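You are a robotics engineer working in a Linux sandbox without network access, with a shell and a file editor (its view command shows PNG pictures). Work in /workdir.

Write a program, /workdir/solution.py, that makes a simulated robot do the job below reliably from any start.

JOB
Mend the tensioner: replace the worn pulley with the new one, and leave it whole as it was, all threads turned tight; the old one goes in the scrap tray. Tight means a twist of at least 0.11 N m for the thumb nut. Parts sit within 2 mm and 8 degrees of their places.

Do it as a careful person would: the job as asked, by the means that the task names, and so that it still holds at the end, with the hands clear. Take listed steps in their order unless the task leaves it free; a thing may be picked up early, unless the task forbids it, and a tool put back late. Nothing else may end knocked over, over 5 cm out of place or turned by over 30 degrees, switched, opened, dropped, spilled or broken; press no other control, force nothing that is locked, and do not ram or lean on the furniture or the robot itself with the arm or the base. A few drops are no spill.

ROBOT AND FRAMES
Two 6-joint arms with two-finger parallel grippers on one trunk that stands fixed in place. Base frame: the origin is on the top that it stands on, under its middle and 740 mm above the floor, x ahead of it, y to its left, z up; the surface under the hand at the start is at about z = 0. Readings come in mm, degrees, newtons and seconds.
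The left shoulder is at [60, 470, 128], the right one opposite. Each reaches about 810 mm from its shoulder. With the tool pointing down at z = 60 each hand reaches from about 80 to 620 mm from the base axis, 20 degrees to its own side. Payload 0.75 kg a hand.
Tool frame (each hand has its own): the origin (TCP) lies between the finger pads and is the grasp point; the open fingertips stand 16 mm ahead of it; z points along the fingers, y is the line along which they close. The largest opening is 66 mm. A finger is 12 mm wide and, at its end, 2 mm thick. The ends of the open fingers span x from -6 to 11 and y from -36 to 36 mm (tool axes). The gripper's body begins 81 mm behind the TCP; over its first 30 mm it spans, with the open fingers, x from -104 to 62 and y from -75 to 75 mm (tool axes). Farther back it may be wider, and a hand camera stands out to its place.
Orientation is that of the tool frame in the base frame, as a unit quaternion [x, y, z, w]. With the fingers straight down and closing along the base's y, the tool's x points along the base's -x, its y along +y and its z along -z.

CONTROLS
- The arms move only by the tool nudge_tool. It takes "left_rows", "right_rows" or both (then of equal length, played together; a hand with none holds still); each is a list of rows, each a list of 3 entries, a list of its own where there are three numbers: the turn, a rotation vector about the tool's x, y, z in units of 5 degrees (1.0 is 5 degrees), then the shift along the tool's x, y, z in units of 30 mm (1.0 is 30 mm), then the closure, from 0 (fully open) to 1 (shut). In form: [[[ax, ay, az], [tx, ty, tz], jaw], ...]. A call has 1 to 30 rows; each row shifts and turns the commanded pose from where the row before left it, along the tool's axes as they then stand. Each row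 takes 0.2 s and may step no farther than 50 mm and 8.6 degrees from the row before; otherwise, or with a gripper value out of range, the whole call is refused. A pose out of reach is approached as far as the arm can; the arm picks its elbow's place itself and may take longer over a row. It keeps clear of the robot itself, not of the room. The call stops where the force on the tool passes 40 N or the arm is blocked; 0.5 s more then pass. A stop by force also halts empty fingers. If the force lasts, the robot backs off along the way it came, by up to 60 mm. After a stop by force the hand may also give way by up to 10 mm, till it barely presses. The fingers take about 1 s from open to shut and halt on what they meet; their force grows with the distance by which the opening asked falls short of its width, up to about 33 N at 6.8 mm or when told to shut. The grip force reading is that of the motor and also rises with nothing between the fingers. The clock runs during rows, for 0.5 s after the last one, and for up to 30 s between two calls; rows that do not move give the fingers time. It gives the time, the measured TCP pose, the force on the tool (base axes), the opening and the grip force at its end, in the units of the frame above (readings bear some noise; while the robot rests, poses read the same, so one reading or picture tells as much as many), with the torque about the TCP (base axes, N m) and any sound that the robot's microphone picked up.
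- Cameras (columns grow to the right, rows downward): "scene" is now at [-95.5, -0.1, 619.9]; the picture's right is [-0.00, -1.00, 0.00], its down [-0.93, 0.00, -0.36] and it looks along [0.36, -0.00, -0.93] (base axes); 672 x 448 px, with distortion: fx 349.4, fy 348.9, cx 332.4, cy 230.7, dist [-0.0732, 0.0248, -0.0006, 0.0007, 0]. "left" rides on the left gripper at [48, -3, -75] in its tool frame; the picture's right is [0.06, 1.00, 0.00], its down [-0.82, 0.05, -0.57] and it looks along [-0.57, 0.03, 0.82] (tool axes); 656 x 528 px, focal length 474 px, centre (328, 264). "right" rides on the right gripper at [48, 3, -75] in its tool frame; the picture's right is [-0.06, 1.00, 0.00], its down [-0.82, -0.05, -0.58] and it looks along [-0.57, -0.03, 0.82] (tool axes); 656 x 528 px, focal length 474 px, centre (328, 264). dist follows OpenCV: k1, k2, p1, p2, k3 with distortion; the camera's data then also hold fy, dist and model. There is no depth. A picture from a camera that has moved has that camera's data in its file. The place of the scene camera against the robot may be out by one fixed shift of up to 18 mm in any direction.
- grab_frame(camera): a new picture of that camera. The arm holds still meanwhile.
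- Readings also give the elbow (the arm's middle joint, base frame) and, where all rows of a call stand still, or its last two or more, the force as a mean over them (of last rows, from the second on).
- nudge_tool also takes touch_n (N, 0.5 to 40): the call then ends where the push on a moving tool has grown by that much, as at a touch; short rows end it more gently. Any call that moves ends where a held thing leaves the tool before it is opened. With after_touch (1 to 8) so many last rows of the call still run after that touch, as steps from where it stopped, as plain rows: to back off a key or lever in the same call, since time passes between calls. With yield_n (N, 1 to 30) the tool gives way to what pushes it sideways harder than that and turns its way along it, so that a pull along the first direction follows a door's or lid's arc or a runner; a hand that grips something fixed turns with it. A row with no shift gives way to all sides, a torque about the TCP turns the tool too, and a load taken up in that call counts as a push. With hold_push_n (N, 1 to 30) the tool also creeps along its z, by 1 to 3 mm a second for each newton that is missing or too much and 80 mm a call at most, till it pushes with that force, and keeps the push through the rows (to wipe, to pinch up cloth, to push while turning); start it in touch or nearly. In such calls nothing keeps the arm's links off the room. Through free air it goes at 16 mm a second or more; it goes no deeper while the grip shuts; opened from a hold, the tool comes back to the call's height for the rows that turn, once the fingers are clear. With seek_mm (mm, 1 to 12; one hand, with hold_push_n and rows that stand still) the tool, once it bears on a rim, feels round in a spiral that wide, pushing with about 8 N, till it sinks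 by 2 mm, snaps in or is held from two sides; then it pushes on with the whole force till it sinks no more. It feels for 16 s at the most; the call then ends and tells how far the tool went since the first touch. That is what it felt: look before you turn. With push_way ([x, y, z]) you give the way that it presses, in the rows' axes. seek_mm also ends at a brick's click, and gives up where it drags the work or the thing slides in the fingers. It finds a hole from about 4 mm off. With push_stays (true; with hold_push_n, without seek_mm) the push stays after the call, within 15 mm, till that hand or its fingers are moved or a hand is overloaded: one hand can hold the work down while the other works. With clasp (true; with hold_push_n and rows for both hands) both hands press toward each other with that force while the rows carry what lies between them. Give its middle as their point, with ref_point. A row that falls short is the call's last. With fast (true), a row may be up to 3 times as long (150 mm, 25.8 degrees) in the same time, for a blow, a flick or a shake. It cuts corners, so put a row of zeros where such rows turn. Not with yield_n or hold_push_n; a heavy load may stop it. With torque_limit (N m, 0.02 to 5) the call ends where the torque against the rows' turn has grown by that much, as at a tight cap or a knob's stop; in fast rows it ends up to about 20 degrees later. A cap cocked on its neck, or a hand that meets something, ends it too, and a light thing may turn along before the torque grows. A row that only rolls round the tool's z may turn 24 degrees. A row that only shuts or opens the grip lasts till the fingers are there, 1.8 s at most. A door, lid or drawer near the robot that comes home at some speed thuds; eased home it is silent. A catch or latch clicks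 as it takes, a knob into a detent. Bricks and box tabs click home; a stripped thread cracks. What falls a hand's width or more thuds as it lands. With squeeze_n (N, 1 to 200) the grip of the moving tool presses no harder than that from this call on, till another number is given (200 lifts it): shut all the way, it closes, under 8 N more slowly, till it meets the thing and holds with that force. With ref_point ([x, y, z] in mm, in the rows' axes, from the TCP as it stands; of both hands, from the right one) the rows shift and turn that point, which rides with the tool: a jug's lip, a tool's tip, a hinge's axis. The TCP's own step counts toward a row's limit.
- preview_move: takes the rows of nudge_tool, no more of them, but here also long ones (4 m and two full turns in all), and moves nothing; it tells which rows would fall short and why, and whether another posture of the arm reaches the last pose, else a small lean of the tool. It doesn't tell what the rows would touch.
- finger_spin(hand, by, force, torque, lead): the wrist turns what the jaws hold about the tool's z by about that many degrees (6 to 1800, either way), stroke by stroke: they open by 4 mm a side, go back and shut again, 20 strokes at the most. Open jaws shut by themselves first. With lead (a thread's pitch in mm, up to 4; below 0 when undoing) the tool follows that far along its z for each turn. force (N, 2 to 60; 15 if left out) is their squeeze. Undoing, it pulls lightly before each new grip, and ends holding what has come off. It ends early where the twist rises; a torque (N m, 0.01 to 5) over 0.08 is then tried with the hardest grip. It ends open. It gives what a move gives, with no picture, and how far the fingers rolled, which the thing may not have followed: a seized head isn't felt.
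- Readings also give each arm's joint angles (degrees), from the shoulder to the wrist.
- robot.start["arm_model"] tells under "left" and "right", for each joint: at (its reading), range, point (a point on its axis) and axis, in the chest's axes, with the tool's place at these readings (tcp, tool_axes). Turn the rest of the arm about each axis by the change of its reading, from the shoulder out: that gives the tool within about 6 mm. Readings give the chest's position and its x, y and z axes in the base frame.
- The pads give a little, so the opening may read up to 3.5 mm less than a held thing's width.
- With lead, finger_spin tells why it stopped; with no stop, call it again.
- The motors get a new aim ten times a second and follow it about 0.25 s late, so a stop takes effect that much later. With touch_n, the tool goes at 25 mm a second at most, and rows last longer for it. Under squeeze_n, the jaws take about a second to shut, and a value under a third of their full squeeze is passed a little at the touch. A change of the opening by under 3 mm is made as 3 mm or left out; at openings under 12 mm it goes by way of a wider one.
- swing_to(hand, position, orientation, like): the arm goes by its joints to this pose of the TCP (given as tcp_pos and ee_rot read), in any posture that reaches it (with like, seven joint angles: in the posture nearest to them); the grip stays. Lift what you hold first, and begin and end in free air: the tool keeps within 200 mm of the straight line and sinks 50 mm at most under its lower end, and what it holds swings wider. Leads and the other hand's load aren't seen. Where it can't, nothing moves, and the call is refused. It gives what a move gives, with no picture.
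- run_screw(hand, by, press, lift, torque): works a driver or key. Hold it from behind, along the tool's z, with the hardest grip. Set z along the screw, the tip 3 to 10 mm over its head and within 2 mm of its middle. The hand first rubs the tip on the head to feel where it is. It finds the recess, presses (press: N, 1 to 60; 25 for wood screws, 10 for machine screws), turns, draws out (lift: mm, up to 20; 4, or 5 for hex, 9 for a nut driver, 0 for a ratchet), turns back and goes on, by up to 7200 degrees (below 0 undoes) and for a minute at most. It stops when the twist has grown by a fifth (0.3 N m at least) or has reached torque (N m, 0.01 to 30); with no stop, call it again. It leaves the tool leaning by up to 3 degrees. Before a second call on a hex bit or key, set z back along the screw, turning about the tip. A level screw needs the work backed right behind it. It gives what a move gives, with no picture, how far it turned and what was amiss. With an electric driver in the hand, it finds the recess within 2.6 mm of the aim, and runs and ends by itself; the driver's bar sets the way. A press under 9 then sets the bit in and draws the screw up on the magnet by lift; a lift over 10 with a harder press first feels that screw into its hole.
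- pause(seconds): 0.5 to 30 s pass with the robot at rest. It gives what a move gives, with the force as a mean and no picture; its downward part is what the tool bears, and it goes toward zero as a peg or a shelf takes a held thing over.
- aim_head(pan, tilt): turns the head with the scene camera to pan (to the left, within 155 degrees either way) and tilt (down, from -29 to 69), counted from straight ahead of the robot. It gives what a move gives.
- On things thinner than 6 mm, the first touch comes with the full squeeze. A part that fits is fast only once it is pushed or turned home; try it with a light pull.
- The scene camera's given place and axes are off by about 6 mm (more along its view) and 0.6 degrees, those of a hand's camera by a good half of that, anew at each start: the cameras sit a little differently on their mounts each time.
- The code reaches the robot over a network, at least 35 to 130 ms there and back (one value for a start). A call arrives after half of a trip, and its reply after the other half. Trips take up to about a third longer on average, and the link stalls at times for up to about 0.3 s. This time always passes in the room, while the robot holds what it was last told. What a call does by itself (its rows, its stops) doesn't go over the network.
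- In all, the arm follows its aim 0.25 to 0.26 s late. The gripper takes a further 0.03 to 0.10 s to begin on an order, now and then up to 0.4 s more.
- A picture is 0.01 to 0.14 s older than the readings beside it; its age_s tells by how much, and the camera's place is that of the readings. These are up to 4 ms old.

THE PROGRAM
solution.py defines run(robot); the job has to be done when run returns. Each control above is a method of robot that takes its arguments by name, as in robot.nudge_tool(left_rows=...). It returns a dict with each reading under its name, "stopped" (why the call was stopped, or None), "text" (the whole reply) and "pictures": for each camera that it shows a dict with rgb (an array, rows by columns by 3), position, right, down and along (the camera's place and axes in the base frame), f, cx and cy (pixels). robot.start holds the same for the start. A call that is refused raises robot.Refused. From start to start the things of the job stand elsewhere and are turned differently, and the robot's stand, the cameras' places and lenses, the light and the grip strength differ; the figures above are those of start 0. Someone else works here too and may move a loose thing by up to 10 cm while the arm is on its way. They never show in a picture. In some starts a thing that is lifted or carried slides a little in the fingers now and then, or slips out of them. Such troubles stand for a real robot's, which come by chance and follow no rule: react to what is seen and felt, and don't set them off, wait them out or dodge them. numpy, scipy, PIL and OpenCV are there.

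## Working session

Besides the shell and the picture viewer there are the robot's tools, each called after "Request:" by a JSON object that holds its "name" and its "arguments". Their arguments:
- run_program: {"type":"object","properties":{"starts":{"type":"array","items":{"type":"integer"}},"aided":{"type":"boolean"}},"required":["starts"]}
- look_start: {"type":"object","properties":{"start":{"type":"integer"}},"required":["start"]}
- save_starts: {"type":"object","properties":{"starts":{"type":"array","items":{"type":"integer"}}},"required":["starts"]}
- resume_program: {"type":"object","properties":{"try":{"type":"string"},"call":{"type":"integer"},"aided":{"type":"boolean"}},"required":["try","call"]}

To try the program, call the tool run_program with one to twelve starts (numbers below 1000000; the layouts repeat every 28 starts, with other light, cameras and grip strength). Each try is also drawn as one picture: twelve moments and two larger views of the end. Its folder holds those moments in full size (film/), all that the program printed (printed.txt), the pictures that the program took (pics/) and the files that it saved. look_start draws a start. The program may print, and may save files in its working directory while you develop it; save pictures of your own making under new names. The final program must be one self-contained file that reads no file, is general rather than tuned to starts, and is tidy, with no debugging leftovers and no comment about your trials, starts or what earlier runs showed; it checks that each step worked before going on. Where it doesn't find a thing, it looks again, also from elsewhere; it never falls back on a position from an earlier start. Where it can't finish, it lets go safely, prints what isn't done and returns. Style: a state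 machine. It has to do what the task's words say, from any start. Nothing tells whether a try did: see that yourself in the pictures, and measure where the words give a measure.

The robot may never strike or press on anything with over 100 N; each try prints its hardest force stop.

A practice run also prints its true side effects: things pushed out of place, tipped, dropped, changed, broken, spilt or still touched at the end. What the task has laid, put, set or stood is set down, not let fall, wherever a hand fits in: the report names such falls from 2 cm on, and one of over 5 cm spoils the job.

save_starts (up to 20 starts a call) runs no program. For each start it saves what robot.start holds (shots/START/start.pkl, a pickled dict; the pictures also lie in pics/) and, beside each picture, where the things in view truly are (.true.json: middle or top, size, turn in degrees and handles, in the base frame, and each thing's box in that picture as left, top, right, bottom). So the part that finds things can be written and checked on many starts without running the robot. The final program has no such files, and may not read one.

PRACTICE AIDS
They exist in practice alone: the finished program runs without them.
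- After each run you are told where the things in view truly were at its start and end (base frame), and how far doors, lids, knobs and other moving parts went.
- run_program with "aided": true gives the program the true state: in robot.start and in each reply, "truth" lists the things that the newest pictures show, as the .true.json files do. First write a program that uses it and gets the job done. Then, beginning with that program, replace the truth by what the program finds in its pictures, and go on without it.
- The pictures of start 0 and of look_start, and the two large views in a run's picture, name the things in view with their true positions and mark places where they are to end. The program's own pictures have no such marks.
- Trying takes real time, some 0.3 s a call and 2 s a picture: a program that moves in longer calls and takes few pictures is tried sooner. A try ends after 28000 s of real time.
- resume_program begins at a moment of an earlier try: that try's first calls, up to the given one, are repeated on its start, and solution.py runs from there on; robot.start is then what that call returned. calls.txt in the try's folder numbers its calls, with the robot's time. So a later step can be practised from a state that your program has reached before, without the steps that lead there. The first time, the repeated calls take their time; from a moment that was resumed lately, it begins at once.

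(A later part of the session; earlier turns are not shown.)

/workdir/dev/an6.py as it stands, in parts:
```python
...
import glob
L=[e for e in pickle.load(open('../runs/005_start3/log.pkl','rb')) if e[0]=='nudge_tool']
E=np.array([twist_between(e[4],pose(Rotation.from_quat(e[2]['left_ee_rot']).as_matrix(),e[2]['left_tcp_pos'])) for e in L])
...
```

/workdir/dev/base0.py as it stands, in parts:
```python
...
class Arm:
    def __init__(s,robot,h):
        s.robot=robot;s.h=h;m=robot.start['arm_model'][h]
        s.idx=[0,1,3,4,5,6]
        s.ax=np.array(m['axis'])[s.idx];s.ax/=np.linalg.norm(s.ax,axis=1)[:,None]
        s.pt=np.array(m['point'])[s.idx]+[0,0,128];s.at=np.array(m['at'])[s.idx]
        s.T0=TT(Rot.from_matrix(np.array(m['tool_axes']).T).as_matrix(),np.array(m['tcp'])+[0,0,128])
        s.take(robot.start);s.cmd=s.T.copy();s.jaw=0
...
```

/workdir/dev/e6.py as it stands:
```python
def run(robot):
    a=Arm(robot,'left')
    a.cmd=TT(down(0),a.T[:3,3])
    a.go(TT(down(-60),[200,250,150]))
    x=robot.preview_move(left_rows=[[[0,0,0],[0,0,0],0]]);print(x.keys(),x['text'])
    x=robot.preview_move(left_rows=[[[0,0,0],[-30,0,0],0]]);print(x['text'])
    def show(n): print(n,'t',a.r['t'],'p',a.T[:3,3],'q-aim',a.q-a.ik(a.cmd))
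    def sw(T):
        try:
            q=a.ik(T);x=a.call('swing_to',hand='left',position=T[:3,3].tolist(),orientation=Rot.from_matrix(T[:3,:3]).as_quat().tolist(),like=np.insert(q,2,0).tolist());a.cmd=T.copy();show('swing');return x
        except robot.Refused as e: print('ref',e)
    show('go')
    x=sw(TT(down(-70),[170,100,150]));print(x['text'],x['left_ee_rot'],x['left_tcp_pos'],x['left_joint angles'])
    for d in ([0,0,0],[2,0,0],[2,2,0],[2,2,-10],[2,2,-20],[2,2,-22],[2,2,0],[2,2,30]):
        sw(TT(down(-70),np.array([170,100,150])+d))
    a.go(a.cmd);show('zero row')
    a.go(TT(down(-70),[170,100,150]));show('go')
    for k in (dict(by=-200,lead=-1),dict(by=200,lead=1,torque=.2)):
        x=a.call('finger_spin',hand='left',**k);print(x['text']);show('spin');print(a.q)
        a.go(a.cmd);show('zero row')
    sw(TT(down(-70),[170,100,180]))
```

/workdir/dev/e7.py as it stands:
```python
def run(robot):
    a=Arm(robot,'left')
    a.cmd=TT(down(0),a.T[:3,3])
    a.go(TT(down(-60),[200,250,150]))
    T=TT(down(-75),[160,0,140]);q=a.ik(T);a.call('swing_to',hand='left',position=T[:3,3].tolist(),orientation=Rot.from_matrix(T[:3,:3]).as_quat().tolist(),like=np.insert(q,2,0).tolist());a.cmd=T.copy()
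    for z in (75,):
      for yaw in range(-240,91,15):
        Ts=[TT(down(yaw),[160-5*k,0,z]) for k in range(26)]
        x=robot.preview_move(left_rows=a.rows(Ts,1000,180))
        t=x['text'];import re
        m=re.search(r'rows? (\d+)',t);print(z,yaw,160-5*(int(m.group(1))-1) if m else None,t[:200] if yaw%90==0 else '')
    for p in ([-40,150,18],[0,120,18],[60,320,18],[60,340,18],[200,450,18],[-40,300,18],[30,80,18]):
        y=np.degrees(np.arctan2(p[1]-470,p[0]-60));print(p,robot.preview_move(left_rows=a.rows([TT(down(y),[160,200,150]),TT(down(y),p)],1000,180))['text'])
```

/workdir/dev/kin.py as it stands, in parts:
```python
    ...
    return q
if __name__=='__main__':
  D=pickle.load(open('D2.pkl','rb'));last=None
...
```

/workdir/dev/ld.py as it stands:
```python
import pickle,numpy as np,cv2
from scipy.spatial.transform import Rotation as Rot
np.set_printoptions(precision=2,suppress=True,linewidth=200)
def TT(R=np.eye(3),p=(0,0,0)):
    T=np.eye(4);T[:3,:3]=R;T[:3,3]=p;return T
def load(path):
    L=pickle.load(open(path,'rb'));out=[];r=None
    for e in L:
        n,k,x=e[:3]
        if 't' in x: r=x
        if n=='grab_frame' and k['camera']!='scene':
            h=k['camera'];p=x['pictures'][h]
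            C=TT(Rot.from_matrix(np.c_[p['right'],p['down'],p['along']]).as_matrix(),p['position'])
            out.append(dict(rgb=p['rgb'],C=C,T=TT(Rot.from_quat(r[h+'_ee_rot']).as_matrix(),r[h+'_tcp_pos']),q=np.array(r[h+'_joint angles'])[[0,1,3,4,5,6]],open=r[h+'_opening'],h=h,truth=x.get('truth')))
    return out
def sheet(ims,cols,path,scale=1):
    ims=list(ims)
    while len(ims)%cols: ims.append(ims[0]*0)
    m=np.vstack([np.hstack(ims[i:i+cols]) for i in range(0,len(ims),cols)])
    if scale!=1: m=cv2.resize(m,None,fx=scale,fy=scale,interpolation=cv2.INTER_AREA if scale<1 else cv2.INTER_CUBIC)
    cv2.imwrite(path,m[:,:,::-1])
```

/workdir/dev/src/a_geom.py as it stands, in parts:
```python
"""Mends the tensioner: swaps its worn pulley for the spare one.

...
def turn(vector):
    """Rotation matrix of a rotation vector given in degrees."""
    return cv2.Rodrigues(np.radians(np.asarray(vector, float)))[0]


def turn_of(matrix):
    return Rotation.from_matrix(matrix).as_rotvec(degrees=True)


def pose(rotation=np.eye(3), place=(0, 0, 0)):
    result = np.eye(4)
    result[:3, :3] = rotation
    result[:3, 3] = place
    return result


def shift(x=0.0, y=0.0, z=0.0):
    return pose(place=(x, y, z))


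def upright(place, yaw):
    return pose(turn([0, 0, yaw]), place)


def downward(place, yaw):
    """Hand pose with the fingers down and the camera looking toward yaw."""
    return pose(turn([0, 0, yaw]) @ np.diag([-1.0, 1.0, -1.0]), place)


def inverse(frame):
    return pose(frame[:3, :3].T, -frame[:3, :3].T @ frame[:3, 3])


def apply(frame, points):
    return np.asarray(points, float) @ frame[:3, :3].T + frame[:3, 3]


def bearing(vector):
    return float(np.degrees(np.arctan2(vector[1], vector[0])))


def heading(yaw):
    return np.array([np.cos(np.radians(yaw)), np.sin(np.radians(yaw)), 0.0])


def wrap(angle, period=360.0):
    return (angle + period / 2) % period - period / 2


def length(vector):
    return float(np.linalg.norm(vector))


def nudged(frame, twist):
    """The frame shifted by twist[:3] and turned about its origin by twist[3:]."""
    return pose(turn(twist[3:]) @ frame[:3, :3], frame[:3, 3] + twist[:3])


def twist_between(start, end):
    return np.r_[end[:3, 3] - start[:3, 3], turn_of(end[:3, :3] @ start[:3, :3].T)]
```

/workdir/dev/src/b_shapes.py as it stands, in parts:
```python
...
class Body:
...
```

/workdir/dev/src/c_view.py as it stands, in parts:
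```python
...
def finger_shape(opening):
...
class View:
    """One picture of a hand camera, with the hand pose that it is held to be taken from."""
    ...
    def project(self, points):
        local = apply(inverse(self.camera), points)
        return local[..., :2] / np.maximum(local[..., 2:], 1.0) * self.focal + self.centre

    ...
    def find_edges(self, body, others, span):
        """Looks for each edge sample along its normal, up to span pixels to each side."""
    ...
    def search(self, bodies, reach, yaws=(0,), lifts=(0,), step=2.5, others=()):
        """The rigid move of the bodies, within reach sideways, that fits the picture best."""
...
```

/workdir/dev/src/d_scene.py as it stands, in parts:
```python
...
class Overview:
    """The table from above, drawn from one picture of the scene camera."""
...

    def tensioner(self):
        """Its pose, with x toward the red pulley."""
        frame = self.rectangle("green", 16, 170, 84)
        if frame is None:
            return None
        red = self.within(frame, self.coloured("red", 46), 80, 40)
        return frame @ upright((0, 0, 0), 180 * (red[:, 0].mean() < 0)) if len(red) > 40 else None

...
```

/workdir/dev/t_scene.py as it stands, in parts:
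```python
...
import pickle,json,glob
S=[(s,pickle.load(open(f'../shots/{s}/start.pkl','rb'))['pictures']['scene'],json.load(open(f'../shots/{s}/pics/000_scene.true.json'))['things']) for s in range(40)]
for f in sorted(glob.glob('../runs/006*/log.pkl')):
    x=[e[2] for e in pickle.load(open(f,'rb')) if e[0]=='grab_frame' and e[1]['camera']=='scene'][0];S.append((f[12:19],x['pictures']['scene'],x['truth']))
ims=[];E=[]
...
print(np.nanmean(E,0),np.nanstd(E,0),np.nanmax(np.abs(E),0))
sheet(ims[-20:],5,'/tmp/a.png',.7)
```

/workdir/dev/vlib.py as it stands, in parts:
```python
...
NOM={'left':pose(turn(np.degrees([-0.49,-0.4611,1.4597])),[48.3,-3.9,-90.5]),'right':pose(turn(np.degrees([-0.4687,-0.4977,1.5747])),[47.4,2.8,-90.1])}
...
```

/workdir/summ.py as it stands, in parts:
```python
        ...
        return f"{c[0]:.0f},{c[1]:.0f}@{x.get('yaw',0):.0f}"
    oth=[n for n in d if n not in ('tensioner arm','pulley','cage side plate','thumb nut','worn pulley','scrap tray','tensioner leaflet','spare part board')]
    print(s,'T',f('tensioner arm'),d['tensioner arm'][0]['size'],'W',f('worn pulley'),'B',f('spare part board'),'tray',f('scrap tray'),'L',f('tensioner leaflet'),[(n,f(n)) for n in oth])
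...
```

```bash
cd /workdir/dev
cat > src/e_arm.py <<'E'
# ------------------------------------------------------------------- arms

class Trouble(Exception):
    """A step did not work out."""


JOINTS = [0, 1, 3, 4, 5, 6]
TIP = shift(z=16)


class Chain:
    """An arm's kinematics as its motors tell them, out to the middle of the fingertips."""

    def __init__(self, start, side):
        model = start["arm_model"][side]
        chest = pose(np.transpose(start["chest axes"]), start["chest position"])
        axes = np.array(model["axis"])[JOINTS] @ chest[:3, :3].T
        self.axes = axes / np.linalg.norm(axes, axis=1, keepdims=True)
        self.points = apply(chest, model["point"])[JOINTS]
        self.zero = np.array(model["at"])[JOINTS]
        self.limits = np.array(model["range"])[JOINTS].T
        self.tip = chest @ pose(turn(turn_of(np.transpose(model["tool_axes"]))), model["tcp"]) @ TIP

    def linearised(self, joints):
        """The tip's pose, and its twist for each degree of each joint."""
        frame, axes, points = np.eye(4), [], []
        for axis, point, angle in zip(self.axes, self.points, joints - self.zero):
            axes.append(frame[:3, :3] @ axis)
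            points.append(apply(frame, point))
            rotation = turn(axis * angle)
            frame = frame @ pose(rotation, point - rotation @ point)
        frame = frame @ self.tip
        return frame, np.c_[np.radians(np.cross(axes, frame[:3, 3] - points)), axes].T

    def forward(self, joints):
        return self.linearised(joints)[0]

    def solve(self, target, joints):
        for _ in range(60):
            frame, slopes = self.linearised(joints)
            step = np.linalg.lstsq(slopes, twist_between(frame, target), rcond=None)[0]
            joints = joints + step * min(1, 20 / (abs(step).max() + 1e-9))
            if abs(step).max() < 0.01:
                return joints
        raise Trouble("a pose is out of reach")


class Calibration:
    """Kalman filter over what lies between an arm's readings and its fingertips' true pose.

    Its state: six joint offsets, the base's shift, the hand's twist, and the
    slide and turn on the table of the thing that the hand camera measures against.
    """

    SPREAD = np.array([1.2, 0.7, 0.7, 3.5, 2, 2, 12, 12, 3, 0.7, 0.7, 1, 0.3, 0.3, 0.3, 2, 2, 0.7])

    def __init__(self, chain):
        self.chain = chain
        self.state = np.zeros(18)
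        self.covariance = np.diag(self.SPREAD ** 2)

    def forward(self, joints, state=None):
        state = self.state if state is None else state
        return shift(*state[6:9]) @ self.chain.forward(joints + state[:6]) @ nudged(np.eye(4), state[9:15])

    def solve(self, target, joints):
        target = shift(*-self.state[6:9]) @ target @ inverse(nudged(np.eye(4), self.state[9:15]))
        return self.chain.solve(target, joints + self.state[:6]) - self.state[:6]

    def doubt_anchor(self, slide, yaw):
        self.covariance[15:, 15:] += np.diag([slide, slide, yaw]) ** 2

    def update(self, joints, measured, spread, anchor):
        """Takes in a hand pose measured against the anchor; returns the anchor's corrected pose."""
        def moved(state):
            return nudged(anchor, np.r_[state[15:17], 0, 0, 0, state[17]])

        def miss(state):
            return twist_between(self.forward(joints, state), moved(state) @ inverse(anchor) @ measured)

        noise = np.diag(spread ** 2 + np.repeat([0.3, 0.12], 3) ** 2)
        state = self.state
        for _ in range(2):
            here = miss(state)
            slopes = np.transpose([(here - miss(state + step)) / 0.01 for step in 0.01 * np.eye(18)])
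            gain = self.covariance @ slopes.T @ np.linalg.inv(slopes @ self.covariance @ slopes.T + noise)
            state = self.state + gain @ (here + slopes @ (state - self.state))
        self.covariance = self.covariance - gain @ slopes @ self.covariance + np.diag((0.01 * self.SPREAD) ** 2)
        self.state = np.r_[state[:15], 0, 0, 0]
        return moved(state)


class Slack:
    """How far each soft joint rests from its aim: a bias, and friction against its last motion."""

    def __init__(self):
        self.state = np.array([[0, -0.95, -0.28, 0, -0.1, 0], [0.14, 1.05, 0.33, 0.14, 0.25, 0.2]]).T
        self.spread = np.array([[0.05, 0.3, 0.15, 0.05, 0.1, 0.05], [0.06, 0.25, 0.15, 0.06, 0.1, 0.1]]).T
        self.covariance = self.spread[:, :, None] ** 2 * np.eye(2)

    def lead(self, ways):
        return self.state[:, 0] + self.state[:, 1] * ways

    def learn(self, leads, ways, travel):
        self.covariance += self.spread[:, :, None] ** 2 * np.diag([1, 0.2]) * min(0.02 + travel / 400, 0.6)
        for joint in np.flatnonzero(ways):
            row, covariance = np.array([1, ways[joint]]), self.covariance[joint]
            gain = covariance @ row / (row @ covariance @ row + 0.09 ** 2)
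            self.state[joint] += gain * (leads[joint] - row @ self.state[joint])
            covariance -= np.outer(gain, row @ covariance)


class Arm:
    """One arm.  Its frame is the fingertips' true pose, as well as that is known."""

    WIDEST = 66.0
    SCATTER = np.array([0.05, 0.08, 0.06, 0.08, 0.1, 0.15])

    def __init__(self, robot, side):
        self.robot, self.side = robot, side
        self.chain = Chain(robot.start, side)
        self.calibration, self.slack = Calibration(self.chain), Slack()
        self.shoulder = self.chain.points[1]
        self.held = self.grip = self.aim = None
        self.jaw = 0.0
        self.read(robot.start)
        camera = robot.start["pictures"][side]
        axes = turn(turn_of(np.c_[camera["right"], camera["down"], camera["along"]]))
        self.mount = inverse(self.frame) @ pose(axes, camera["position"])

    def read(self, reply):
        reading = {key[len(self.side) + 1:]: value for key, value in reply.items() if key.startswith(self.side)}
        tip = pose(Rotation.from_quat(reading["ee_rot"]).as_matrix(), reading["tcp_pos"]) @ TIP
        self.joints = self.chain.solve(tip, np.array(reading["joint angles"])[JOINTS])
        self.opening, self.force = reading["opening"], np.array(reading["force"])
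        self.place(self.calibration.forward(self.joints))

    def place(self, frame):
        self.frame = frame
        if self.held:
            self.held.frame = frame @ self.grip

    def call(self, control, **arguments):
        try:
            reply = getattr(self.robot, control)(**arguments)
        except self.robot.Refused as refusal:
            raise Trouble(f"{control} was refused: {refusal}") from refusal
        if self.side + "_tcp_pos" in reply:
            self.read(reply)
        return reply

    def view(self, masked=True):
        picture = self.call("grab_frame", camera=self.side)["pictures"][self.side]
        return View(picture, self.frame, self.mount, self.opening if masked else None)

    def bearing_to(self, place):
        return bearing(place[:2] - self.shoulder[:2])

    def distance_to(self, place):
        return length(place[:2] - self.shoulder[:2])

    def relax(self, ways=0.0):
        """Puts the aim where the arm is, for when the robot itself has moved the aim."""
        self.aim = self.joints + self.slack.lead(ways)
        target = self.chain.forward(self.aim) @ inverse(TIP)
        self.call("swing_to", hand=self.side, position=target[:3, 3].tolist(),
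                  orientation=Rotation.from_matrix(target[:3, :3]).as_quat().tolist(),
                  like=np.insert(self.aim, 2, 0).tolist())

    def rows(self, aims, split=True):
        rows, last = [], self.chain.forward(self.aim)
        for aim in aims:
            twist = twist_between(last, self.chain.forward(aim))
            count = 1 + split * int(max(length(twist[:3]) / 48, length(twist[3:]) / 8.4))
            for _ in range(count):
                step = inverse(last) @ nudged(last, twist / count)
                rows.append([(turn_of(step[:3, :3]) / 5).tolist(), (step[:3, 3] / 30).tolist(), self.jaw])
                last = last @ step
        return rows

    def send(self, aims, **options):
        rows, self.aim = self.rows(aims), aims[-1]
        for first in range(0, len(rows), 30):
            stopped = self.call("nudge_tool", **{self.side + "_rows": rows[first:first + 30]}, **options)["stopped"]
            if stopped:
                self.relax()
                raise Trouble(f"the {self.side} arm stopped: {stopped}")

    def reaches(self, *targets):
        """Whether the arm can take these poses, clear of the robot and of its joints' ends."""
        try:
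            aims = [self.posture(target) for target in targets]
        except Trouble:
            return False
        if np.any(aims < self.chain.limits[0] + [5, 5, 14, 5, 5, 20]) or np.any(aims > self.chain.limits[1] - 20):
            return False
        reply = self.call("preview_move", **{self.side + "_rows": self.rows(aims, split=False)})
        return bool(reply.get("every row is in reach"))

    def posture(self, target):
        return self.calibration.solve(target, np.array([-self.bearing_to(target[:3, 3]), 10, 90, 0, 80, 0]))

    def move(self, *targets, pace=22.0, free=True):
        """Goes through the poses in straight lines, at up to pace mm a row.

        Each joint's aim leads by its friction.  A free move also tells how great that is.
        """
        last, path = self.frame, [self.joints]
        remainder = self.calibration.solve(last, self.joints) - self.joints
        for target in targets:
            twist = twist_between(last, target)
            roll = self.posture(target)[5] - path[-1][5] - wrap(self.bearing_to(target[:3, 3]) * -1 - path[-1][0])
            tilt = turn_of(last[:3, :3].T @ turn([0, 0, -roll]) @ target[:3, :3])
            count = 2 + int(1.5 * max(length(twist[:3]) / pace, np.hypot(roll, length(tilt)) / 8))
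            for part in np.arange(1, count + 1) / count:
                part = part * part * (3 - 2 * part)
                rotation = turn([0, 0, part * roll]) @ last[:3, :3] @ turn(part * tilt)
                path.append(self.calibration.solve(pose(rotation, last[:3, 3] + part * twist[:3]), path[-1]) - remainder)
            last = target
        ways, turning, aims = np.zeros(6), self.joints, []
        for joints in path[1:]:
            going = (abs(joints - turning) > 0.06) | ((joints - turning) * ways > 0)
            ways, turning = np.where(going, np.sign(joints - turning), ways), np.where(going, joints, turning)
            aims.append(joints + self.slack.lead(ways))
        start = self.frame
        self.send(aims + aims[-1:])
        if free:
            lately = (path[-1] - path[max(0, len(path) - 6)]) * ways > 0.25
            self.slack.learn(self.aim - self.joints, ways * lately, length(twist_between(start, self.frame)[:3]))

    def trim(self, twist, tolerance):
        """Makes a small twist with as few joints as pay, since each joint that moves adds scatter."""
        slopes = self.chain.linearised(self.joints + self.calibration.state[:6])[1] / tolerance[:, None]
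        best = (np.inf, None)
        for choice in range(1, 64):
            used = (choice >> np.arange(6) & 1).astype(bool)
            step = np.zeros(6)
            step[used] = np.linalg.lstsq(slopes[:, used], twist / tolerance, rcond=None)[0]
            cost = ((slopes @ step - twist / tolerance) ** 2).sum() + ((slopes * self.SCATTER * used) ** 2).sum()
            if cost < best[0]:
                best = (cost, step)
        before, ways = self.joints, np.sign(best[1])
        self.send([before + best[1] + self.slack.lead(ways)] * 3)
        self.slack.learn(self.aim - self.joints, ways, 0)

    def open(self, width):
        self.jaw = 1 - min(width / self.WIDEST, 1)
        self.send([self.joints + self.slack.lead(0)] * 6)

    def shut(self, force):
        self.jaw = 1.0
        self.send([self.joints + self.slack.lead(0)] * 7, squeeze_n=force)


E
cat > /tmp/a.py <<'E'
import sys;sys.path.insert(0,'/workdir/dev')
from vlib import *
import pickle
class R: pass
for s in (0,1,2):
  r=R();r.start=pickle.load(open(f'/workdir/shots/{s}/start.pkl','rb'))
  for side in ('left','right'):
    a=Arm(r,side);print(twist_between(NOM[side],a.mount),a.joints)
    p=np.array([170,30,60.]);b=a.bearing_to(p)
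    if s==0:
      for d in (0,30,-100,150): print(b,d,a.posture(downward(p,b+d)))
E
python3 /tmp/a.py
```

```text
[ 0.05  0.15 -0.02  0.18  0.05 -0.03] [  1.68 -12.9   99.22  -0.11  94.08   1.62]
-75.96988737357954 0 [75.98 23.09 87.41 -0.01 69.56 -0.05]
-75.96988737357954 30 [75.97 23.08 87.41  0.02 69.55 29.94]
-75.96988737357954 -100 [  75.99   23.06   87.45   -0.06   69.49 -100.02]
-75.96988737357954 150 [ 75.97  23.05  87.47   0.02  69.45 149.94]
[ 0.19 -0.09  0.35  0.03 -0.02 -0.  ] [ 0.1  -3.88 99.2  -0.23 85.42  0.19]
77.60831552712193 0 [77.61 34.62 67.99  0.   77.44 -0.05]
77.60831552712193 30 [ 77.62  34.61  68.    -0.02  77.43 329.97]
77.60831552712193 -100 [77.58 34.59 68.05  0.05 77.36 99.92]
77.60831552712193 150 [ 77.61  34.55  68.12  -0.02  77.3  209.96]
[-0.1   0.05 -0.16  0.01  0.04 -0.09] [51.77 16.52 69.5   0.04 94.75 51.71]
[-0.01  0.2   0.14  0.03  0.03 -0.02] [50.72 10.49 78.09 -0.05 92.26 50.58]
[ 0.25  0.05 -0.05  0.03  0.08 -0.08] [50.46  9.31 74.53 -0.06 96.84 50.38]
[-0.21  0.    0.04  0.    0.02 -0.07] [50.75 10.3  78.37 -0.05 92.19 50.62]
```

```bash
cd /workdir/dev; python3 - <<'E'
s=open('src/e_arm.py').read()
s=s.replace('''        return self.calibration.solve(target, np.array([-self.bearing_to(target[:3, 3]), 10, 90, 0, 80, 0]))
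''','''        waist, roll = np.sign(self.chain.axes[[0, 5], 2]) * [self.bearing_to(target[:3, 3]), self.roll(target)]
        return self.calibration.solve(target, np.array([waist, 10, 90, 0, 80, roll]))

    def roll(self, frame):
        return wrap(bearing(frame[:, 1]) - 90 - self.bearing_to(frame[:3, 3]))
''')
s=s.replace('''self.posture(target)[5] - path[-1][5] - wrap(self.bearing_to(target[:3, 3]) * -1 - path[-1][0])''','''self.roll(target) - self.roll(last) + self.bearing_to(target[:, 3]) - self.bearing_to(last[:, 3])''')
open('src/e_arm.py','w').write(s)
E
cat > src/f_work.py <<'E'
# ----------------------------------------------------------------- skills

class Part(Body):
    """A loose part.  Its seat is its pose on the tensioner, save for its turn about the stud."""

    def __init__(self, name, shape, x, z, mounted=True):
        super().__init__(name, shape)
        self.seat, self.mounted = shift(x, 0, z), mounted
        self.yaw = 0.0


class Workbench:
    """What is known of the things on the table, and how the hands see and handle them."""

    def __init__(self, robot):
        self.robot = robot
        self.left, self.right = self.arms = Arm(robot, "left"), Arm(robot, "right")
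        self.base, self.board = Body("tensioner", TENSIONER), Body("board", BOARD)
        self.good = Part("good pulley", PULLEY, STUD_X, 41)
        self.worn = Part("worn pulley", WORN_PULLEY, -STUD_X, 41)
        self.spare = Part("new pulley", PULLEY, -STUD_X, 41, mounted=False)
        self.cover = Part("bearing cover", COVER, -STUD_X, 49)
        self.other_cover = Part("other bearing cover", COVER, STUD_X, 49)
        self.plate = Part("side plate", PLATE, 0, 53)
        self.nuts = [Part("first thumb nut", NUT, -STUD_X, 57), Part("second thumb nut", NUT, STUD_X, 57)]
        self.parts = [self.good, self.worn, self.spare, self.plate, *self.nuts, self.cover, self.other_cover]

    def seat(self, part):
        return self.base.frame @ part.seat @ upright((0, 0, 0), part.yaw)

    def assembly(self):
        """The tensioner and what is mounted on it, each at its seat."""
        mounted = [part for part in self.parts if part.mounted]
        for part in mounted:
            part.frame = self.seat(part)
        return [self.base, *mounted]

    def rest(self, arm):
        up = shift(z=max(0, 170 - arm.frame[2, 3])) @ arm.frame
        arm.move(up, downward((290, 430 * np.sign(arm.shoulder[1]), 205), 0), pace=40)

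    def overview(self):
        return Overview(self.left.call("grab_frame", camera="scene")["pictures"]["scene"])

    def find_fingers(self, arm):
        """Corrects the hand camera's place by the fingers' outline."""
        view = arm.view(masked=False)
        view.frame = np.eye(4)
        fingers = Body("fingers", finger_shape(arm.opening), np.eye(4))
        view.frame = inverse(view.search([fingers], 12, lifts=np.arange(-12, 13, 1.5), step=1))
        view.fit([fingers], {view: [3, 3, 3, 0.3, 0.3, 0.3]})
        if view.support(fingers)[0] < 0.6:
            raise Trouble(f"the {arm.side} camera does not show the fingers clearly")
        arm.mount = view.camera

    def sight(self, arm, doubt=3.0):
        """Measures the hand against the tensioner."""
        view, bodies = arm.view(), self.assembly()
        held = [arm.held] if arm.held else []
        for reach in (doubt, 12, 40):
            if reach < doubt:
                continue
            view.frame = arm.frame
            self.assembly()
            if reach > 15:
                view.frame = inverse(view.search(bodies[:3], reach, (-6, 0, 6), (-12, 0, 12), 4)) @ view.frame
            if reach > 5:
                view.frame = inverse(view.search(bodies, min(reach, 8), (-3, 0, 3), (-6, 0, 6), 1.5)) @ view.frame
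            loose = {part: [0.2, 0.2, 0.1, 0.2, 0.2, 4 if part.shape.reach > 20 else 0] for part in bodies[1:]}
            loose[view] = np.repeat([reach / 2, reach / 5], 3)
            spread = view.fit(bodies, loose, held, (12, 8, 5, 3, 2.5) if reach > 5 else (7, 4, 2.5))[view]
            shares, counts = np.transpose([view.support(body, bodies + held) for body in bodies])
            if shares @ counts > max(0.65 * counts.sum(), 40):
                break
        else:
            raise Trouble("the hand camera does not find the tensioner")
        for part in bodies[1:]:
            part.yaw = bearing((inverse(self.base.frame) @ part.frame)[:, 0])
        relative = inverse(self.base.frame) @ view.frame
        self.base.frame = arm.calibration.update(arm.joints, view.frame, spread, self.base.frame)
        arm.place(self.base.frame @ relative)
        view.frame = arm.frame
        self.assembly()
        return view

    def calibrate(self, arm):
        middle = self.base.frame[:3, 3]
        ahead = arm.bearing_to(middle)
        for turned, height, doubt in ((0, 140, 40), (50, 115, 12), (-50, 115, 12), (0, 100, 12)):
            target = downward(middle + [0, 0, height] - 15 * heading(ahead + turned), ahead + turned)
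            if arm.reaches(target):
                arm.move(target, pace=35)
                self.sight(arm, doubt)

    def align(self, arm, target, look, tolerance, tries=7):
        """Looks and trims until the hand is at target()."""
        tolerance = np.array(tolerance, float)
        for attempt in range(tries):
            look()
            twist = twist_between(arm.frame, target())
            if length(twist / tolerance) < 1 + 0.1 * attempt:
                return
            arm.trim(twist, tolerance)


E
cat > dbg.py <<'E'

# ---- debug hooks (dev builds only)
import pickle,time,traceback
np.set_printoptions(precision=2,suppress=True,linewidth=200)
DBG=dict(n=0,log=[],t=0,truth=None,pics=0)
def P(*a): print(f"[{DBG['t']:.0f}s c{DBG['n']} p{DBG['pics']}]",*a)
_call=Arm.call
def call(self,control,**k):
    q0=self.joints.copy()
    x=_call(self,control,**k);DBG['n']+=1;DBG['t']=x.get('t',DBG['t'])
    if x.get('truth'): DBG['truth']=x['truth']
    if control=='grab_frame': DBG['pics']+=1
    DBG['log'].append(dict(c=control,side=self.side,k={a:b for a,b in k.items() if 'rows' not in a},q0=q0,q=self.joints.copy(),aim=None if self.aim is None else self.aim.copy(),x={a:b for a,b in x.items() if a not in('pictures','text')},frame=self.frame.copy(),n=DBG['n']))
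    extra={a:b for a,b in x.items() if not a.startswith(('left_','right_','chest','head')) and a not in('t','text','pictures','truth','every row is in reach') and b is not None}
    if extra and control!='preview_move': P(control,self.side,{a:b for a,b in k.items() if 'rows' not in a},extra,'F',self.force,'open',self.opening)
    return x
Arm.call=call
VIEWS=[]
_view=Arm.view
def view(self,*a,**k):
    flush();v=_view(self,*a,**k);v.meta=dict(i=DBG['pics'],side=self.side,opening=self.opening,q=self.joints.copy(),prior=self.frame.copy(),truth=DBG['truth'],n=DBG['n']);v.seen={};DBG['view']=v;return v
Arm.view=view
_support=View.support
def support(self,body,others=()):
    r=_support(self,body,others)
    if hasattr(self,'seen'):
        i,u,n,t=self.find_edges(body,others,3);p=self.project(apply(body.frame,body.shape.points[i]))
        self.seen[body.name]=dict(rel=inverse(self.frame)@body.frame,sup=r,pts=p,ok=(abs(((p-u)*n).sum(1))<1.3)&(t>.2))
    return r
View.support=support
def flush():
    v=DBG.pop('view',None)
    if v is not None: VIEWS.append(dict(v.meta,mount=v.mount,frame=v.frame,seen=v.seen))
def sup(v): return ' '.join(f"{k[:6]}:{s['sup'][0]:.2f}/{s['sup'][1]}" for k,s in v.seen.items() if s['sup'][1])
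_trim=Arm.trim
def trim(self,tw,tol):
    P('  trim',tw);return _trim(self,tw,tol)
Arm.trim=trim
_run=run
def run(robot):
    try: _run(robot)
    except Exception: traceback.print_exc(file=__import__('sys').stdout)
    flush();pickle.dump(dict(log=DBG['log'],views=VIEWS),open('dbg.pkl','wb'))
E
cat > x1.py <<'E'
def run(robot):
    w=Workbench(robot)
    for a in w.arms:
        a.relax();w.rest(a);w.find_fingers(a)
    robot.aim_head(pan=0,tilt=68)
    o=w.overview();w.base.frame=o.tensioner()
    a=w.left;w.calibrate(a);P(a.calibration.state,a.slack.state.T)
    nut=w.nuts[0];yaw=a.bearing_to(nut.frame[:3,3])
    def look():
        f=a.frame;v=w.sight(a);P('sight',twist_between(f,a.frame),sup(v))
    tg=lambda z:(lambda:downward(w.seat(nut)[:3,3]+[0,0,z],yaw))
    a.jaw=1-42/66
    a.move(tg(20)());w.align(a,tg(20),look,[1,1,3,2,2,3])
    a.move(tg(3.5)(),pace=8);w.align(a,tg(3.5),look,[.6,.6,1.2,1,1,3])
    a.shut(15);P('shut',a.opening,a.force,twist_between(a.frame,tg(3.5)()));look();P(twist_between(a.frame,tg(3.5)()))
    for i in range(12):
        x=a.call('finger_spin',hand='left',by=-360,lead=-1.0)
        P(a.joints,twist_between(tg(0)(),a.frame)[:3]);v=a.view()
        P([(t['name'],t['centre'],t['yaw']) for t in DBG['truth'] if t['name'] in('thumb nut','tensioner arm')])
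        if a.opening<23: break
E
cat > build.sh <<'E'
#!/bin/sh
# usage: build.sh [experiment.py]   (dev build)  |  build.sh final
cd /workdir/dev
if [ "$1" = final ]; then cat src/*.py > ../solution.py; else cat src/*.py $1 dbg.py > ../solution.py; fi
python3 -m py_compile ../solution.py
E
chmod +x build.sh; ./build.sh x1.py
```

```text
(no output)
```

Request:
{"name": "run_program", "arguments": {"starts": [0], "aided": true}}

```text
start 0: the program ran to its end; ended at 9 s after 12 calls; force stops 0; side effects: none; picture: runs/011_start0/film.png
truly, at the start (base frame, mm): tensioner arm middle [174.0, 110.0, 33.0], turned -97.0 degrees; pulley middle [138.0, 294.0, 21.0], turned -103.0 degrees; pulley middle [170.0, 76.0, 45.0], turned -97.0 degrees; cage side plate middle [174.0, 110.0, 55.0], turned -97.0 degrees; thumb nut middle [178.0, 144.0, 64.0], turned -97.0 degrees; thumb nut middle [170.0, 76.0, 64.0], turned -97.0 degrees; worn pulley middle [178.0, 144.0, 45.0], turned -97.0 degrees; scrap tray top [150.0, -110.0, 4.0], turned -79.0 degrees; orange t-shirt middle [303.0, -500.0, 30.0], its own corners (two of the hem, then the upper outer ends) [[226.0, -479.0, 2.0], [292.0, -529.0, 5.0], [291.0, -586.0, 1.0], [248.0, -411.0, 1.0]], the middle of its top edge [402.0, -525.0, 9.0], 18% lying open; spare part board middle [138.0, 294.0, 12.0], turned -103.0 degrees
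truly, at the end (base frame, mm): tensioner arm middle [174.0, 110.0, 33.0], turned -97.0 degrees; pulley middle [138.0, 294.0, 21.0], turned -103.0 degrees; pulley middle [170.0, 76.0, 45.0], turned -97.0 degrees; cage side plate middle [174.0, 110.0, 55.0], turned -97.0 degrees; thumb nut middle [178.0, 144.0, 64.0], turned -97.0 degrees; thumb nut middle [170.0, 76.0, 64.0], turned -97.0 degrees; worn pulley middle [178.0, 144.0, 45.0], turned -97.0 degrees; scrap tray top [150.0, -110.0, 4.0], turned -79.0 degrees; orange t-shirt middle [303.0, -500.0, 30.0], its own corners (two of the hem, then the upper outer ends) [[226.0, -479.0, 2.0], [292.0, -529.0, 5.0], [291.0, -586.0, 1.0], [248.0, -411.0, 1.0]], the middle of its top edge [402.0, -525.0, 9.0], 18% lying open; spare part board middle [138.0, 294.0, 12.0], turned -103.0 degrees; scrap tray middle [150.0, -110.0, 13.0], turned -79.0 degrees; tensioner leaflet middle [390.0, 45.0, 133.0], turned -93.0 degrees
[3s c2 p0] nudge_tool left {} {"left joints allow a turn about the tool's z of": [180.0, -160.0]} F [ 6.2 -0.4  3.2] open 66.1
[3s c3 p1] grab_frame left {'camera': 'left'} {'taken': ''} F [ 6.2 -0.4  3.2] open 66.1
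[6s c5 p1] nudge_tool right {} {"right joints allow a turn about the tool's z of": [160.0, -180.0]} F [5.5 0.2 2.2] open 66.1
[6s c6 p2] grab_frame right {'camera': 'right'} {'taken': ''} F [5.5 0.2 2.2] open 66.1
[6s c7 p3] grab_frame left {'camera': 'scene'} {'taken': ''} F [ 6.2 -0.4  3.2] open 66.1
[6s c11 p3] [0. 0. 0. 0. 0. 0. 0. 0. 0. 0. 0. 0. 0. 0. 0. 0. 0. 0.] [[ 0.03 -0.5  -0.38  0.    0.02 -0.01]
 [ 0.17  0.78  0.24  0.14  0.15  0.16]]
Traceback (most recent call last):
  File "solution.py", line 921, in run
    try: _run(robot)
         ~~~~^^^^^^^
  File "solution.py", line 868, in run
    nut=w.nuts[0];yaw=a.bearing_to(nut.frame[:3,3])
                                   ~~~~~~~~~^^^^^^
TypeError: 'NoneType' object is not subscriptable
```

```bash
cd /workdir/dev; sed -i 's/return bool(reply.get("every row is in reach"))/return "fall short" not in reply["text"]/' src/e_arm.py
sed -i "s/not a.startswith(('left_','right_','chest','head'))/not a.startswith(('left','right','chest','head','taken'))/" dbg.py; ./build.sh x1.py
```

```text
(no output)
```

Request:
{"name": "run_program", "arguments": {"starts": [0], "aided": true}}

```text
start 0: the program ran to its end; ended at 550 s after 56 calls; force stops 0; side effects: none; picture: runs/012_start0/film.png
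truly, at the start (base frame, mm): tensioner arm middle [174.0, 110.0, 33.0], turned -97.0 degrees; pulley middle [138.0, 294.0, 21.0], turned -103.0 degrees; pulley middle [170.0, 76.0, 45.0], turned -97.0 degrees; cage side plate middle [174.0, 110.0, 55.0], turned -97.0 degrees; thumb nut middle [178.0, 144.0, 64.0], turned -97.0 degrees; thumb nut middle [170.0, 76.0, 64.0], turned -97.0 degrees; worn pulley middle [178.0, 144.0, 45.0], turned -97.0 degrees; scrap tray top [150.0, -110.0, 4.0], turned -79.0 degrees; orange t-shirt middle [303.0, -500.0, 30.0], its own corners (two of the hem, then the upper outer ends) [[226.0, -479.0, 2.0], [292.0, -529.0, 5.0], [291.0, -586.0, 1.0], [248.0, -411.0, 1.0]], the middle of its top edge [402.0, -525.0, 9.0], 18% lying open; spare part board middle [138.0, 294.0, 12.0], turned -103.0 degrees
truly, at the end (base frame, mm): tensioner arm middle [174.0, 111.0, 33.0], turned -97.0 degrees; pulley middle [138.0, 294.0, 21.0], turned -103.0 degrees; pulley middle [170.0, 77.0, 45.0], turned -97.0 degrees; cage side plate middle [174.0, 110.0, 55.0], turned -97.0 degrees; thumb nut middle [178.0, 145.0, 70.0], turned -115.0 degrees; thumb nut middle [170.0, 77.0, 64.0], turned -97.0 degrees; worn pulley middle [178.0, 144.0, 45.0], turned -97.0 degrees; scrap tray top [150.0, -110.0, 4.0], turned -79.0 degrees; spare part board middle [138.0, 294.0, 12.0], turned -103.0 degrees; orange t-shirt middle [303.0, -500.0, 30.0], its own corners (two of the hem, then the upper outer ends) [[226.0, -479.0, 2.0], [292.0, -529.0, 5.0], [291.0, -586.0, 1.0], [248.0, -411.0, 1.0]], the middle of its top edge [402.0, -525.0, 9.0], 18% lying open; tensioner leaflet middle [390.0, 45.0, 133.0], turned -93.0 degrees; scrap tray middle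 [150.0, -110.0, 13.0], turned -79.0 degrees
3] open 33.6
[296s c42 p18] [ 68.06   3.36 114.92   4.71  62.01 109.73] [-0.27 -0.58  7.4 ]
[296s c43 p19] [('tensioner arm', [174.0, 110.0, 33.0], -97.0), ('thumb nut', [178.0, 144.0, 70.0], -109.0), ('thumb nut', [170.0, 76.0, 64.0], -97.0)]
[345s c44 p19] finger_spin left {'hand': 'left', 'by': -360, 'lead': -1.0} {'fingers rolled': -360.0, 'strokes': 3} F [ 2.5 -2.6  1.9] open 65.8
[345s c44 p19] [ 68.23   3.39 114.48   4.67  62.83 108.  ] [-1.16 -0.56  9.28]
[345s c45 p20] [('tensioner arm', [174.0, 110.0, 33.0], -97.0), ('thumb nut', [178.0, 145.0, 70.0], -107.0), ('thumb nut', [170.0, 77.0, 64.0], -97.0)]
[383s c46 p20] finger_spin left {'hand': 'left', 'by': -360, 'lead': -1.0} {'fingers rolled': -360.0, 'strokes': 3} F [ 1.  -1.7  0.9] open 32.5
[383s c46 p20] [ 68.06   3.32 114.52   4.66  62.91 106.71] [-0.33  0.3   9.48]
[383s c47 p21] [('tensioner arm', [174.0, 110.0, 33.0], -97.0), ('thumb nut', [178.0, 145.0, 70.0], -108.0), ('thumb nut', [170.0, 77.0, 64.0], -97.0)]
[424s c48 p21] finger_spin left {'hand': 'left', 'by': -360, 'lead': -1.0} {'fingers rolled': -360.0, 'strokes': 3} F [ 1.6 -3.1  1.7] open 52.5
[424s c48 p21] [ 68.13   3.33 114.59   4.66  62.78 104.86] [-0.75  0.06  9.08]
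[424s c49 p22] [('tensioner arm', [174.0, 110.0, 33.0], -97.0), ('thumb nut', [178.0, 145.0, 70.0], -110.0), ('thumb nut', [170.0, 77.0, 64.0], -97.0)]
[467s c50 p22] finger_spin left {'hand': 'left', 'by': -360, 'lead': -1.0} {'fingers rolled': -360.0, 'strokes': 3} F [ 0.2 -1.1  1.7] open 52.5
[467s c50 p22] [ 68.16   3.36 114.13   4.6   63.52 102.78] [-0.64  0.08 11.08]
[467s c51 p23] [('tensioner arm', [174.0, 111.0, 33.0], -97.0), ('thumb nut', [178.0, 145.0, 70.0], -111.0), ('thumb nut', [170.0, 77.0, 64.0], -97.0)]
[514s c52 p23] finger_spin left {'hand': 'left', 'by': -360, 'lead': -1.0} {'fingers rolled': -360.0, 'strokes': 4} F [ 1.3 -2.3  1.6] open 32.5
[514s c52 p23] [ 68.     3.24 113.85   4.57  63.89 100.48] [ 0.52  0.01 13.09]
[514s c53 p24] [('tensioner arm', [174.0, 111.0, 33.0], -97.0), ('thumb nut', [178.0, 144.0, 70.0], -114.0), ('thumb nut', [170.0, 77.0, 64.0], -97.0)]
[550s c54 p24] finger_spin left {'hand': 'left', 'by': -360, 'lead': -1.0} {'fingers rolled': -360.0, 'strokes': 3} F [ 0.2 -4.1  1.2] open 32.5
[550s c54 p24] [ 68.2    3.21 113.77   4.27  64.25  98.92] [ 0.07  0.73 13.66]
[550s c55 p25] [('tensioner arm', [174.0, 111.0, 33.0], -97.0), ('thumb nut', [178.0, 145.0, 70.0], -115.0), ('thumb nut', [170.0, 77.0, 64.0], -97.0)]
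```

```bash
cd /workdir; head -42 runs/012_start0/printed.txt | cut -c1-220; ls runs/012_start0/pics | head -8
cat > dev/show.py <<'E'
#!/usr/bin/env python3
# show.py RUN i,j,k [cols] [scale] [crop x0,x1,y0,y1] [raw]
import sys,glob,pickle,cv2,numpy as np
sys.path.insert(0,'/workdir/dev')
from ld import sheet
def rundir(r): return sorted(glob.glob(f'/workdir/runs/{r}'+('' if '_' in r else '_*')))[0]
def pics(d): return [p for p in sorted(glob.glob(d+'/pics/*.png')+glob.glob(d+'/pics/*.jpg')) if not p.split('/')[-1].startswith('000')]
if __name__=='__main__':
    a=sys.argv;d=rundir(a[1]);V={v['i']:v for v in pickle.load(open(d+'/dbg.pkl','rb'))['views']};F=pics(d)
    idx=[]
    for t in a[2].split(','): idx+=list(range(int(t.split('-')[0]),int(t.split('-')[-1])+1))
    cols=int(a[3]) if len(a)>3 else 3;s=float(a[4]) if len(a)>4 else .7
    c=[int(x) for x in a[5].split(',')] if len(a)>5 else [0,656,0,528];ims=[]
    for i in idx:
        im=cv2.imread(F[i-1])[c[2]:c[3],c[0]:c[1],::-1];im=(255*(im/255)**.75).astype(np.uint8)
        im=cv2.copyMakeBorder(im,0,c[3]-c[2]-im.shape[0],0,c[1]-c[0]-im.shape[1],0)
        im=cv2.resize(im,None,fx=s,fy=s,interpolation=cv2.INTER_CUBIC if s>1 else cv2.INTER_AREA)
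        if len(a)<=6:
          for k,b in V.get(i,{}).get('seen',{}).items():
            for x,o in zip(b['pts'],b['ok']): cv2.circle(im,tuple((((x-[c[0],c[2]]+.5)*s-.5)*16).round().astype(int).tolist()),14,(0,255,0) if o else (255,0,255),-1,cv2.LINE_AA,4)
        ims.append(cv2.putText(im,str(i),(4,im.shape[0]-6),0,.6,(255,255,0),2))
    sheet(ims,min(cols,len(ims)),'/tmp/a.png')
E
python3 dev/show.py 012 7,10,12,13,14,25
```

```text
[26s c19 p7] [  1.25   0.15   0.09  -6.    -1.18  -0.3  -19.34   6.04  -0.46   0.08   0.18   0.05   0.11   0.08   0.01   0.     0.     0.  ] [[-0.2  -0.84 -0.34  0.01 -0.07 -0.26]
 [ 0.2   0.66  0.47  0.15  0.19  0.12]]
[28s c21 p8] sight [ 0.4  -0.22 -0.2  -0.06 -0.14  0.08] tensio:0.92/209 good p:0.84/25 worn p:0.91/96 side p:1.00/72 first :0.92/79 second:0.72/68
[28s c21 p8]   trim [ 1.39 -1.    2.91 -0.59 -0.34 -0.13]
[29s c23 p9] sight [ 0.11  0.05 -0.03 -0.04 -0.06  0.05] tensio:0.95/221 good p:0.88/26 worn p:0.89/97 side p:1.00/68 first :0.91/79 second:0.67/64
[31s c25 p10] sight [ 0.1  -0.02  0.02  0.04 -0.08  0.07] tensio:0.89/189 good p:0.83/24 worn p:0.86/87 side p:1.00/68 first :0.91/79 second:0.73/66
[31s c25 p10]   trim [ 0.3   0.03 -2.27  0.25  0.14  0.02]
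[32s c27 p11] sight [-0.04 -0.02 -0.23  0.05  0.    0.03] tensio:0.90/189 good p:0.79/24 worn p:0.87/86 side p:1.00/66 first :0.92/79 second:0.67/64
[32s c27 p11]   trim [-0.6   0.94 -0.7   0.29  0.32  0.07]
[34s c29 p12] sight [-0.12 -0.13  0.25  0.07 -0.07  0.06] tensio:0.89/185 good p:0.83/24 worn p:0.90/86 side p:1.00/68 first :0.92/79 second:0.71/66
[36s c30 p12] shut 20.6 [0.9 0.6 0.1] [ 0.95 -1.    0.85 -0.04  0.01  0.09]
[36s c31 p13] sight [ 0.48  0.19 -0.21 -0.01 -0.03  0.05] tensio:1.00/152 good p:0.79/24 worn p:0.84/64 side p:0.97/40 first :0.89/62 second:0.38/8
[36s c31 p13] [ 0.46 -1.2   1.06 -0.03  0.05  0.04]
[92s c32 p13] finger_spin left {'hand': 'left', 'by': -360, 'lead': -1.0} {'fingers rolled': -360.0, 'strokes': 5} F [ 0.7 -1.3 -0.5] open 53.5
[92s c32 p13] [ 67.63   3.88 114.87   5.35  61.46  -3.29] [ 0.97 -2.2   4.52]
[92s c33 p14] [('tensioner arm', [174.0, 110.0, 33.0], -97.0), ('thumb nut', [178.0, 144.0, 65.0], -109.0), ('thumb nut', [170.0, 76.0, 64.0], -97.0)]
[131s c34 p14] finger_spin left {'hand': 'left', 'by': -360, 'lead': -1.0} {'fingers rolled': -360.0, 'strokes': 4} F [ 0.9 -2.7 -0.2] open 32.5
[131s c34 p14] [ 67.54   3.55 115.24   5.51  61.27  -5.03] [ 0.54 -1.01  4.79]
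[131s c35 p15] [('tensioner arm', [174.0, 110.0, 33.0], -97.0), ('thumb nut', [178.0, 144.0, 66.0], -110.0), ('thumb nut', [170.0, 76.0, 64.0], -97.0)]
[170s c36 p15] finger_spin left {'hand': 'left', 'by': -360, 'lead': -1.0} {'fingers rolled': -360.0, 'strokes': 4} F [ 0.8 -2.4  0.1] open 32.5
[170s c36 p15] [ 67.61   3.43 115.09   5.43  61.49  -6.05] [ 0.5  -1.34  6.21]
[170s c37 p16] [('tensioner arm', [174.0, 110.0, 33.0], -97.0), ('thumb nut', [178.0, 144.0, 67.0], -111.0), ('thumb nut', [170.0, 76.0, 64.0], -97.0)]
[217s c38 p16] finger_spin left {'hand': 'left', 'by': -360, 'lead': -1.0} {'fingers rolled': -360.0, 'strokes': 5} F [ 1.  -2.5  1.5] open 32.2
[217s c38 p16] [ 67.81   3.37 115.01   4.85  61.95 112.28] [0.58 0.09 6.95]
[217s c39 p17] [('tensioner arm', [174.0, 110.0, 33.0], -97.0), ('thumb nut', [178.0, 144.0, 68.0], -115.0), ('thumb nut', [170.0, 76.0, 64.0], -97.0)]
[261s c40 p17] finger_spin left {'hand': 'left', 'by': -360, 'lead': -1.0} {'fingers rolled': -360.0, 'strokes': 3} F [ 1.3 -2.5  1.2] open 54.2
[261s c40 p17] [ 68.01   3.31 114.93   4.72  62.01 111.16] [ 0.03 -0.49  7.7 ]
[261s c41 p18] [('tensioner arm', [174.0, 110.0, 33.0], -97.0), ('thumb nut', [178.0, 144.0, 69.0], -115.0), ('thumb nut', [170.0, 76.0, 64.0], -97.0)]
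[296s c42 p18] finger_spin left {'hand': 'left', 'by': -360, 'lead': -1.0} {'fingers rolled': -360.0, 'strokes': 3} F [ 1.6 -2.4  1.3] open 33.6
[296s c42 p18] [ 68.06   3.36 114.92   4.71  62.01 109.73] [-0.27 -0.58  7.4 ]
[296s c43 p19] [('tensioner arm', [174.0, 110.0, 33.0], -97.0), ('thumb nut', [178.0, 144.0, 70.0], -109.0), ('thumb nut', [170.0, 76.0, 64.0], -97.0)]
[345s c44 p19] finger_spin left {'hand': 'left', 'by': -360, 'lead': -1.0} {'fingers rolled': -360.0, 'strokes': 3} F [ 2.5 -2.6  1.9] open 65.8
[345s c44 p19] [ 68.23   3.39 114.48   4.67  62.83 108.  ] [-1.16 -0.56  9.28]
[345s c45 p20] [('tensioner arm', [174.0, 110.0, 33.0], -97.0), ('thumb nut', [178.0, 145.0, 70.0], -107.0), ('thumb nut', [170.0, 77.0, 64.0], -97.0)]
[383s c46 p20] finger_spin left {'hand': 'left', 'by': -360, 'lead': -1.0} {'fingers rolled': -360.0, 'strokes': 3} F [ 1.  -1.7  0.9] open 32.5
[383s c46 p20] [ 68.06   3.32 114.52   4.66  62.91 106.71] [-0.33  0.3   9.48]
[383s c47 p21] [('tensioner arm', [174.0, 110.0, 33.0], -97.0), ('thumb nut', [178.0, 145.0, 70.0], -108.0), ('thumb nut', [170.0, 77.0, 64.0], -97.0)]
[424s c48 p21] finger_spin left {'hand': 'left', 'by': -360, 'lead': -1.0} {'fingers rolled': -360.0, 'strokes': 3} F [ 1.6 -3.1  1.7] open 52.5
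[424s c48 p21] [ 68.13   3.33 114.59   4.66  62.78 104.86] [-0.75  0.06  9.08]
[424s c49 p22] [('tensioner arm', [174.0, 110.0, 33.0], -97.0), ('thumb nut', [178.0, 145.0, 70.0], -110.0), ('thumb nut', [170.0, 77.0, 64.0], -97.0)]
[467s c50 p22] finger_spin left {'hand': 'left', 'by': -360, 'lead': -1.0} {'fingers rolled': -360.0, 'strokes': 3} F [ 0.2 -1.1  1.7] open 52.5
[467s c50 p22] [ 68.16   3.36 114.13   4.6   63.52 102.78] [-0.64  0.08 11.08]
000_left.json
000_left.png
000_right.json
000_right.png
000_scene.json
000_scene.png
003_left.json
003_left.png
```

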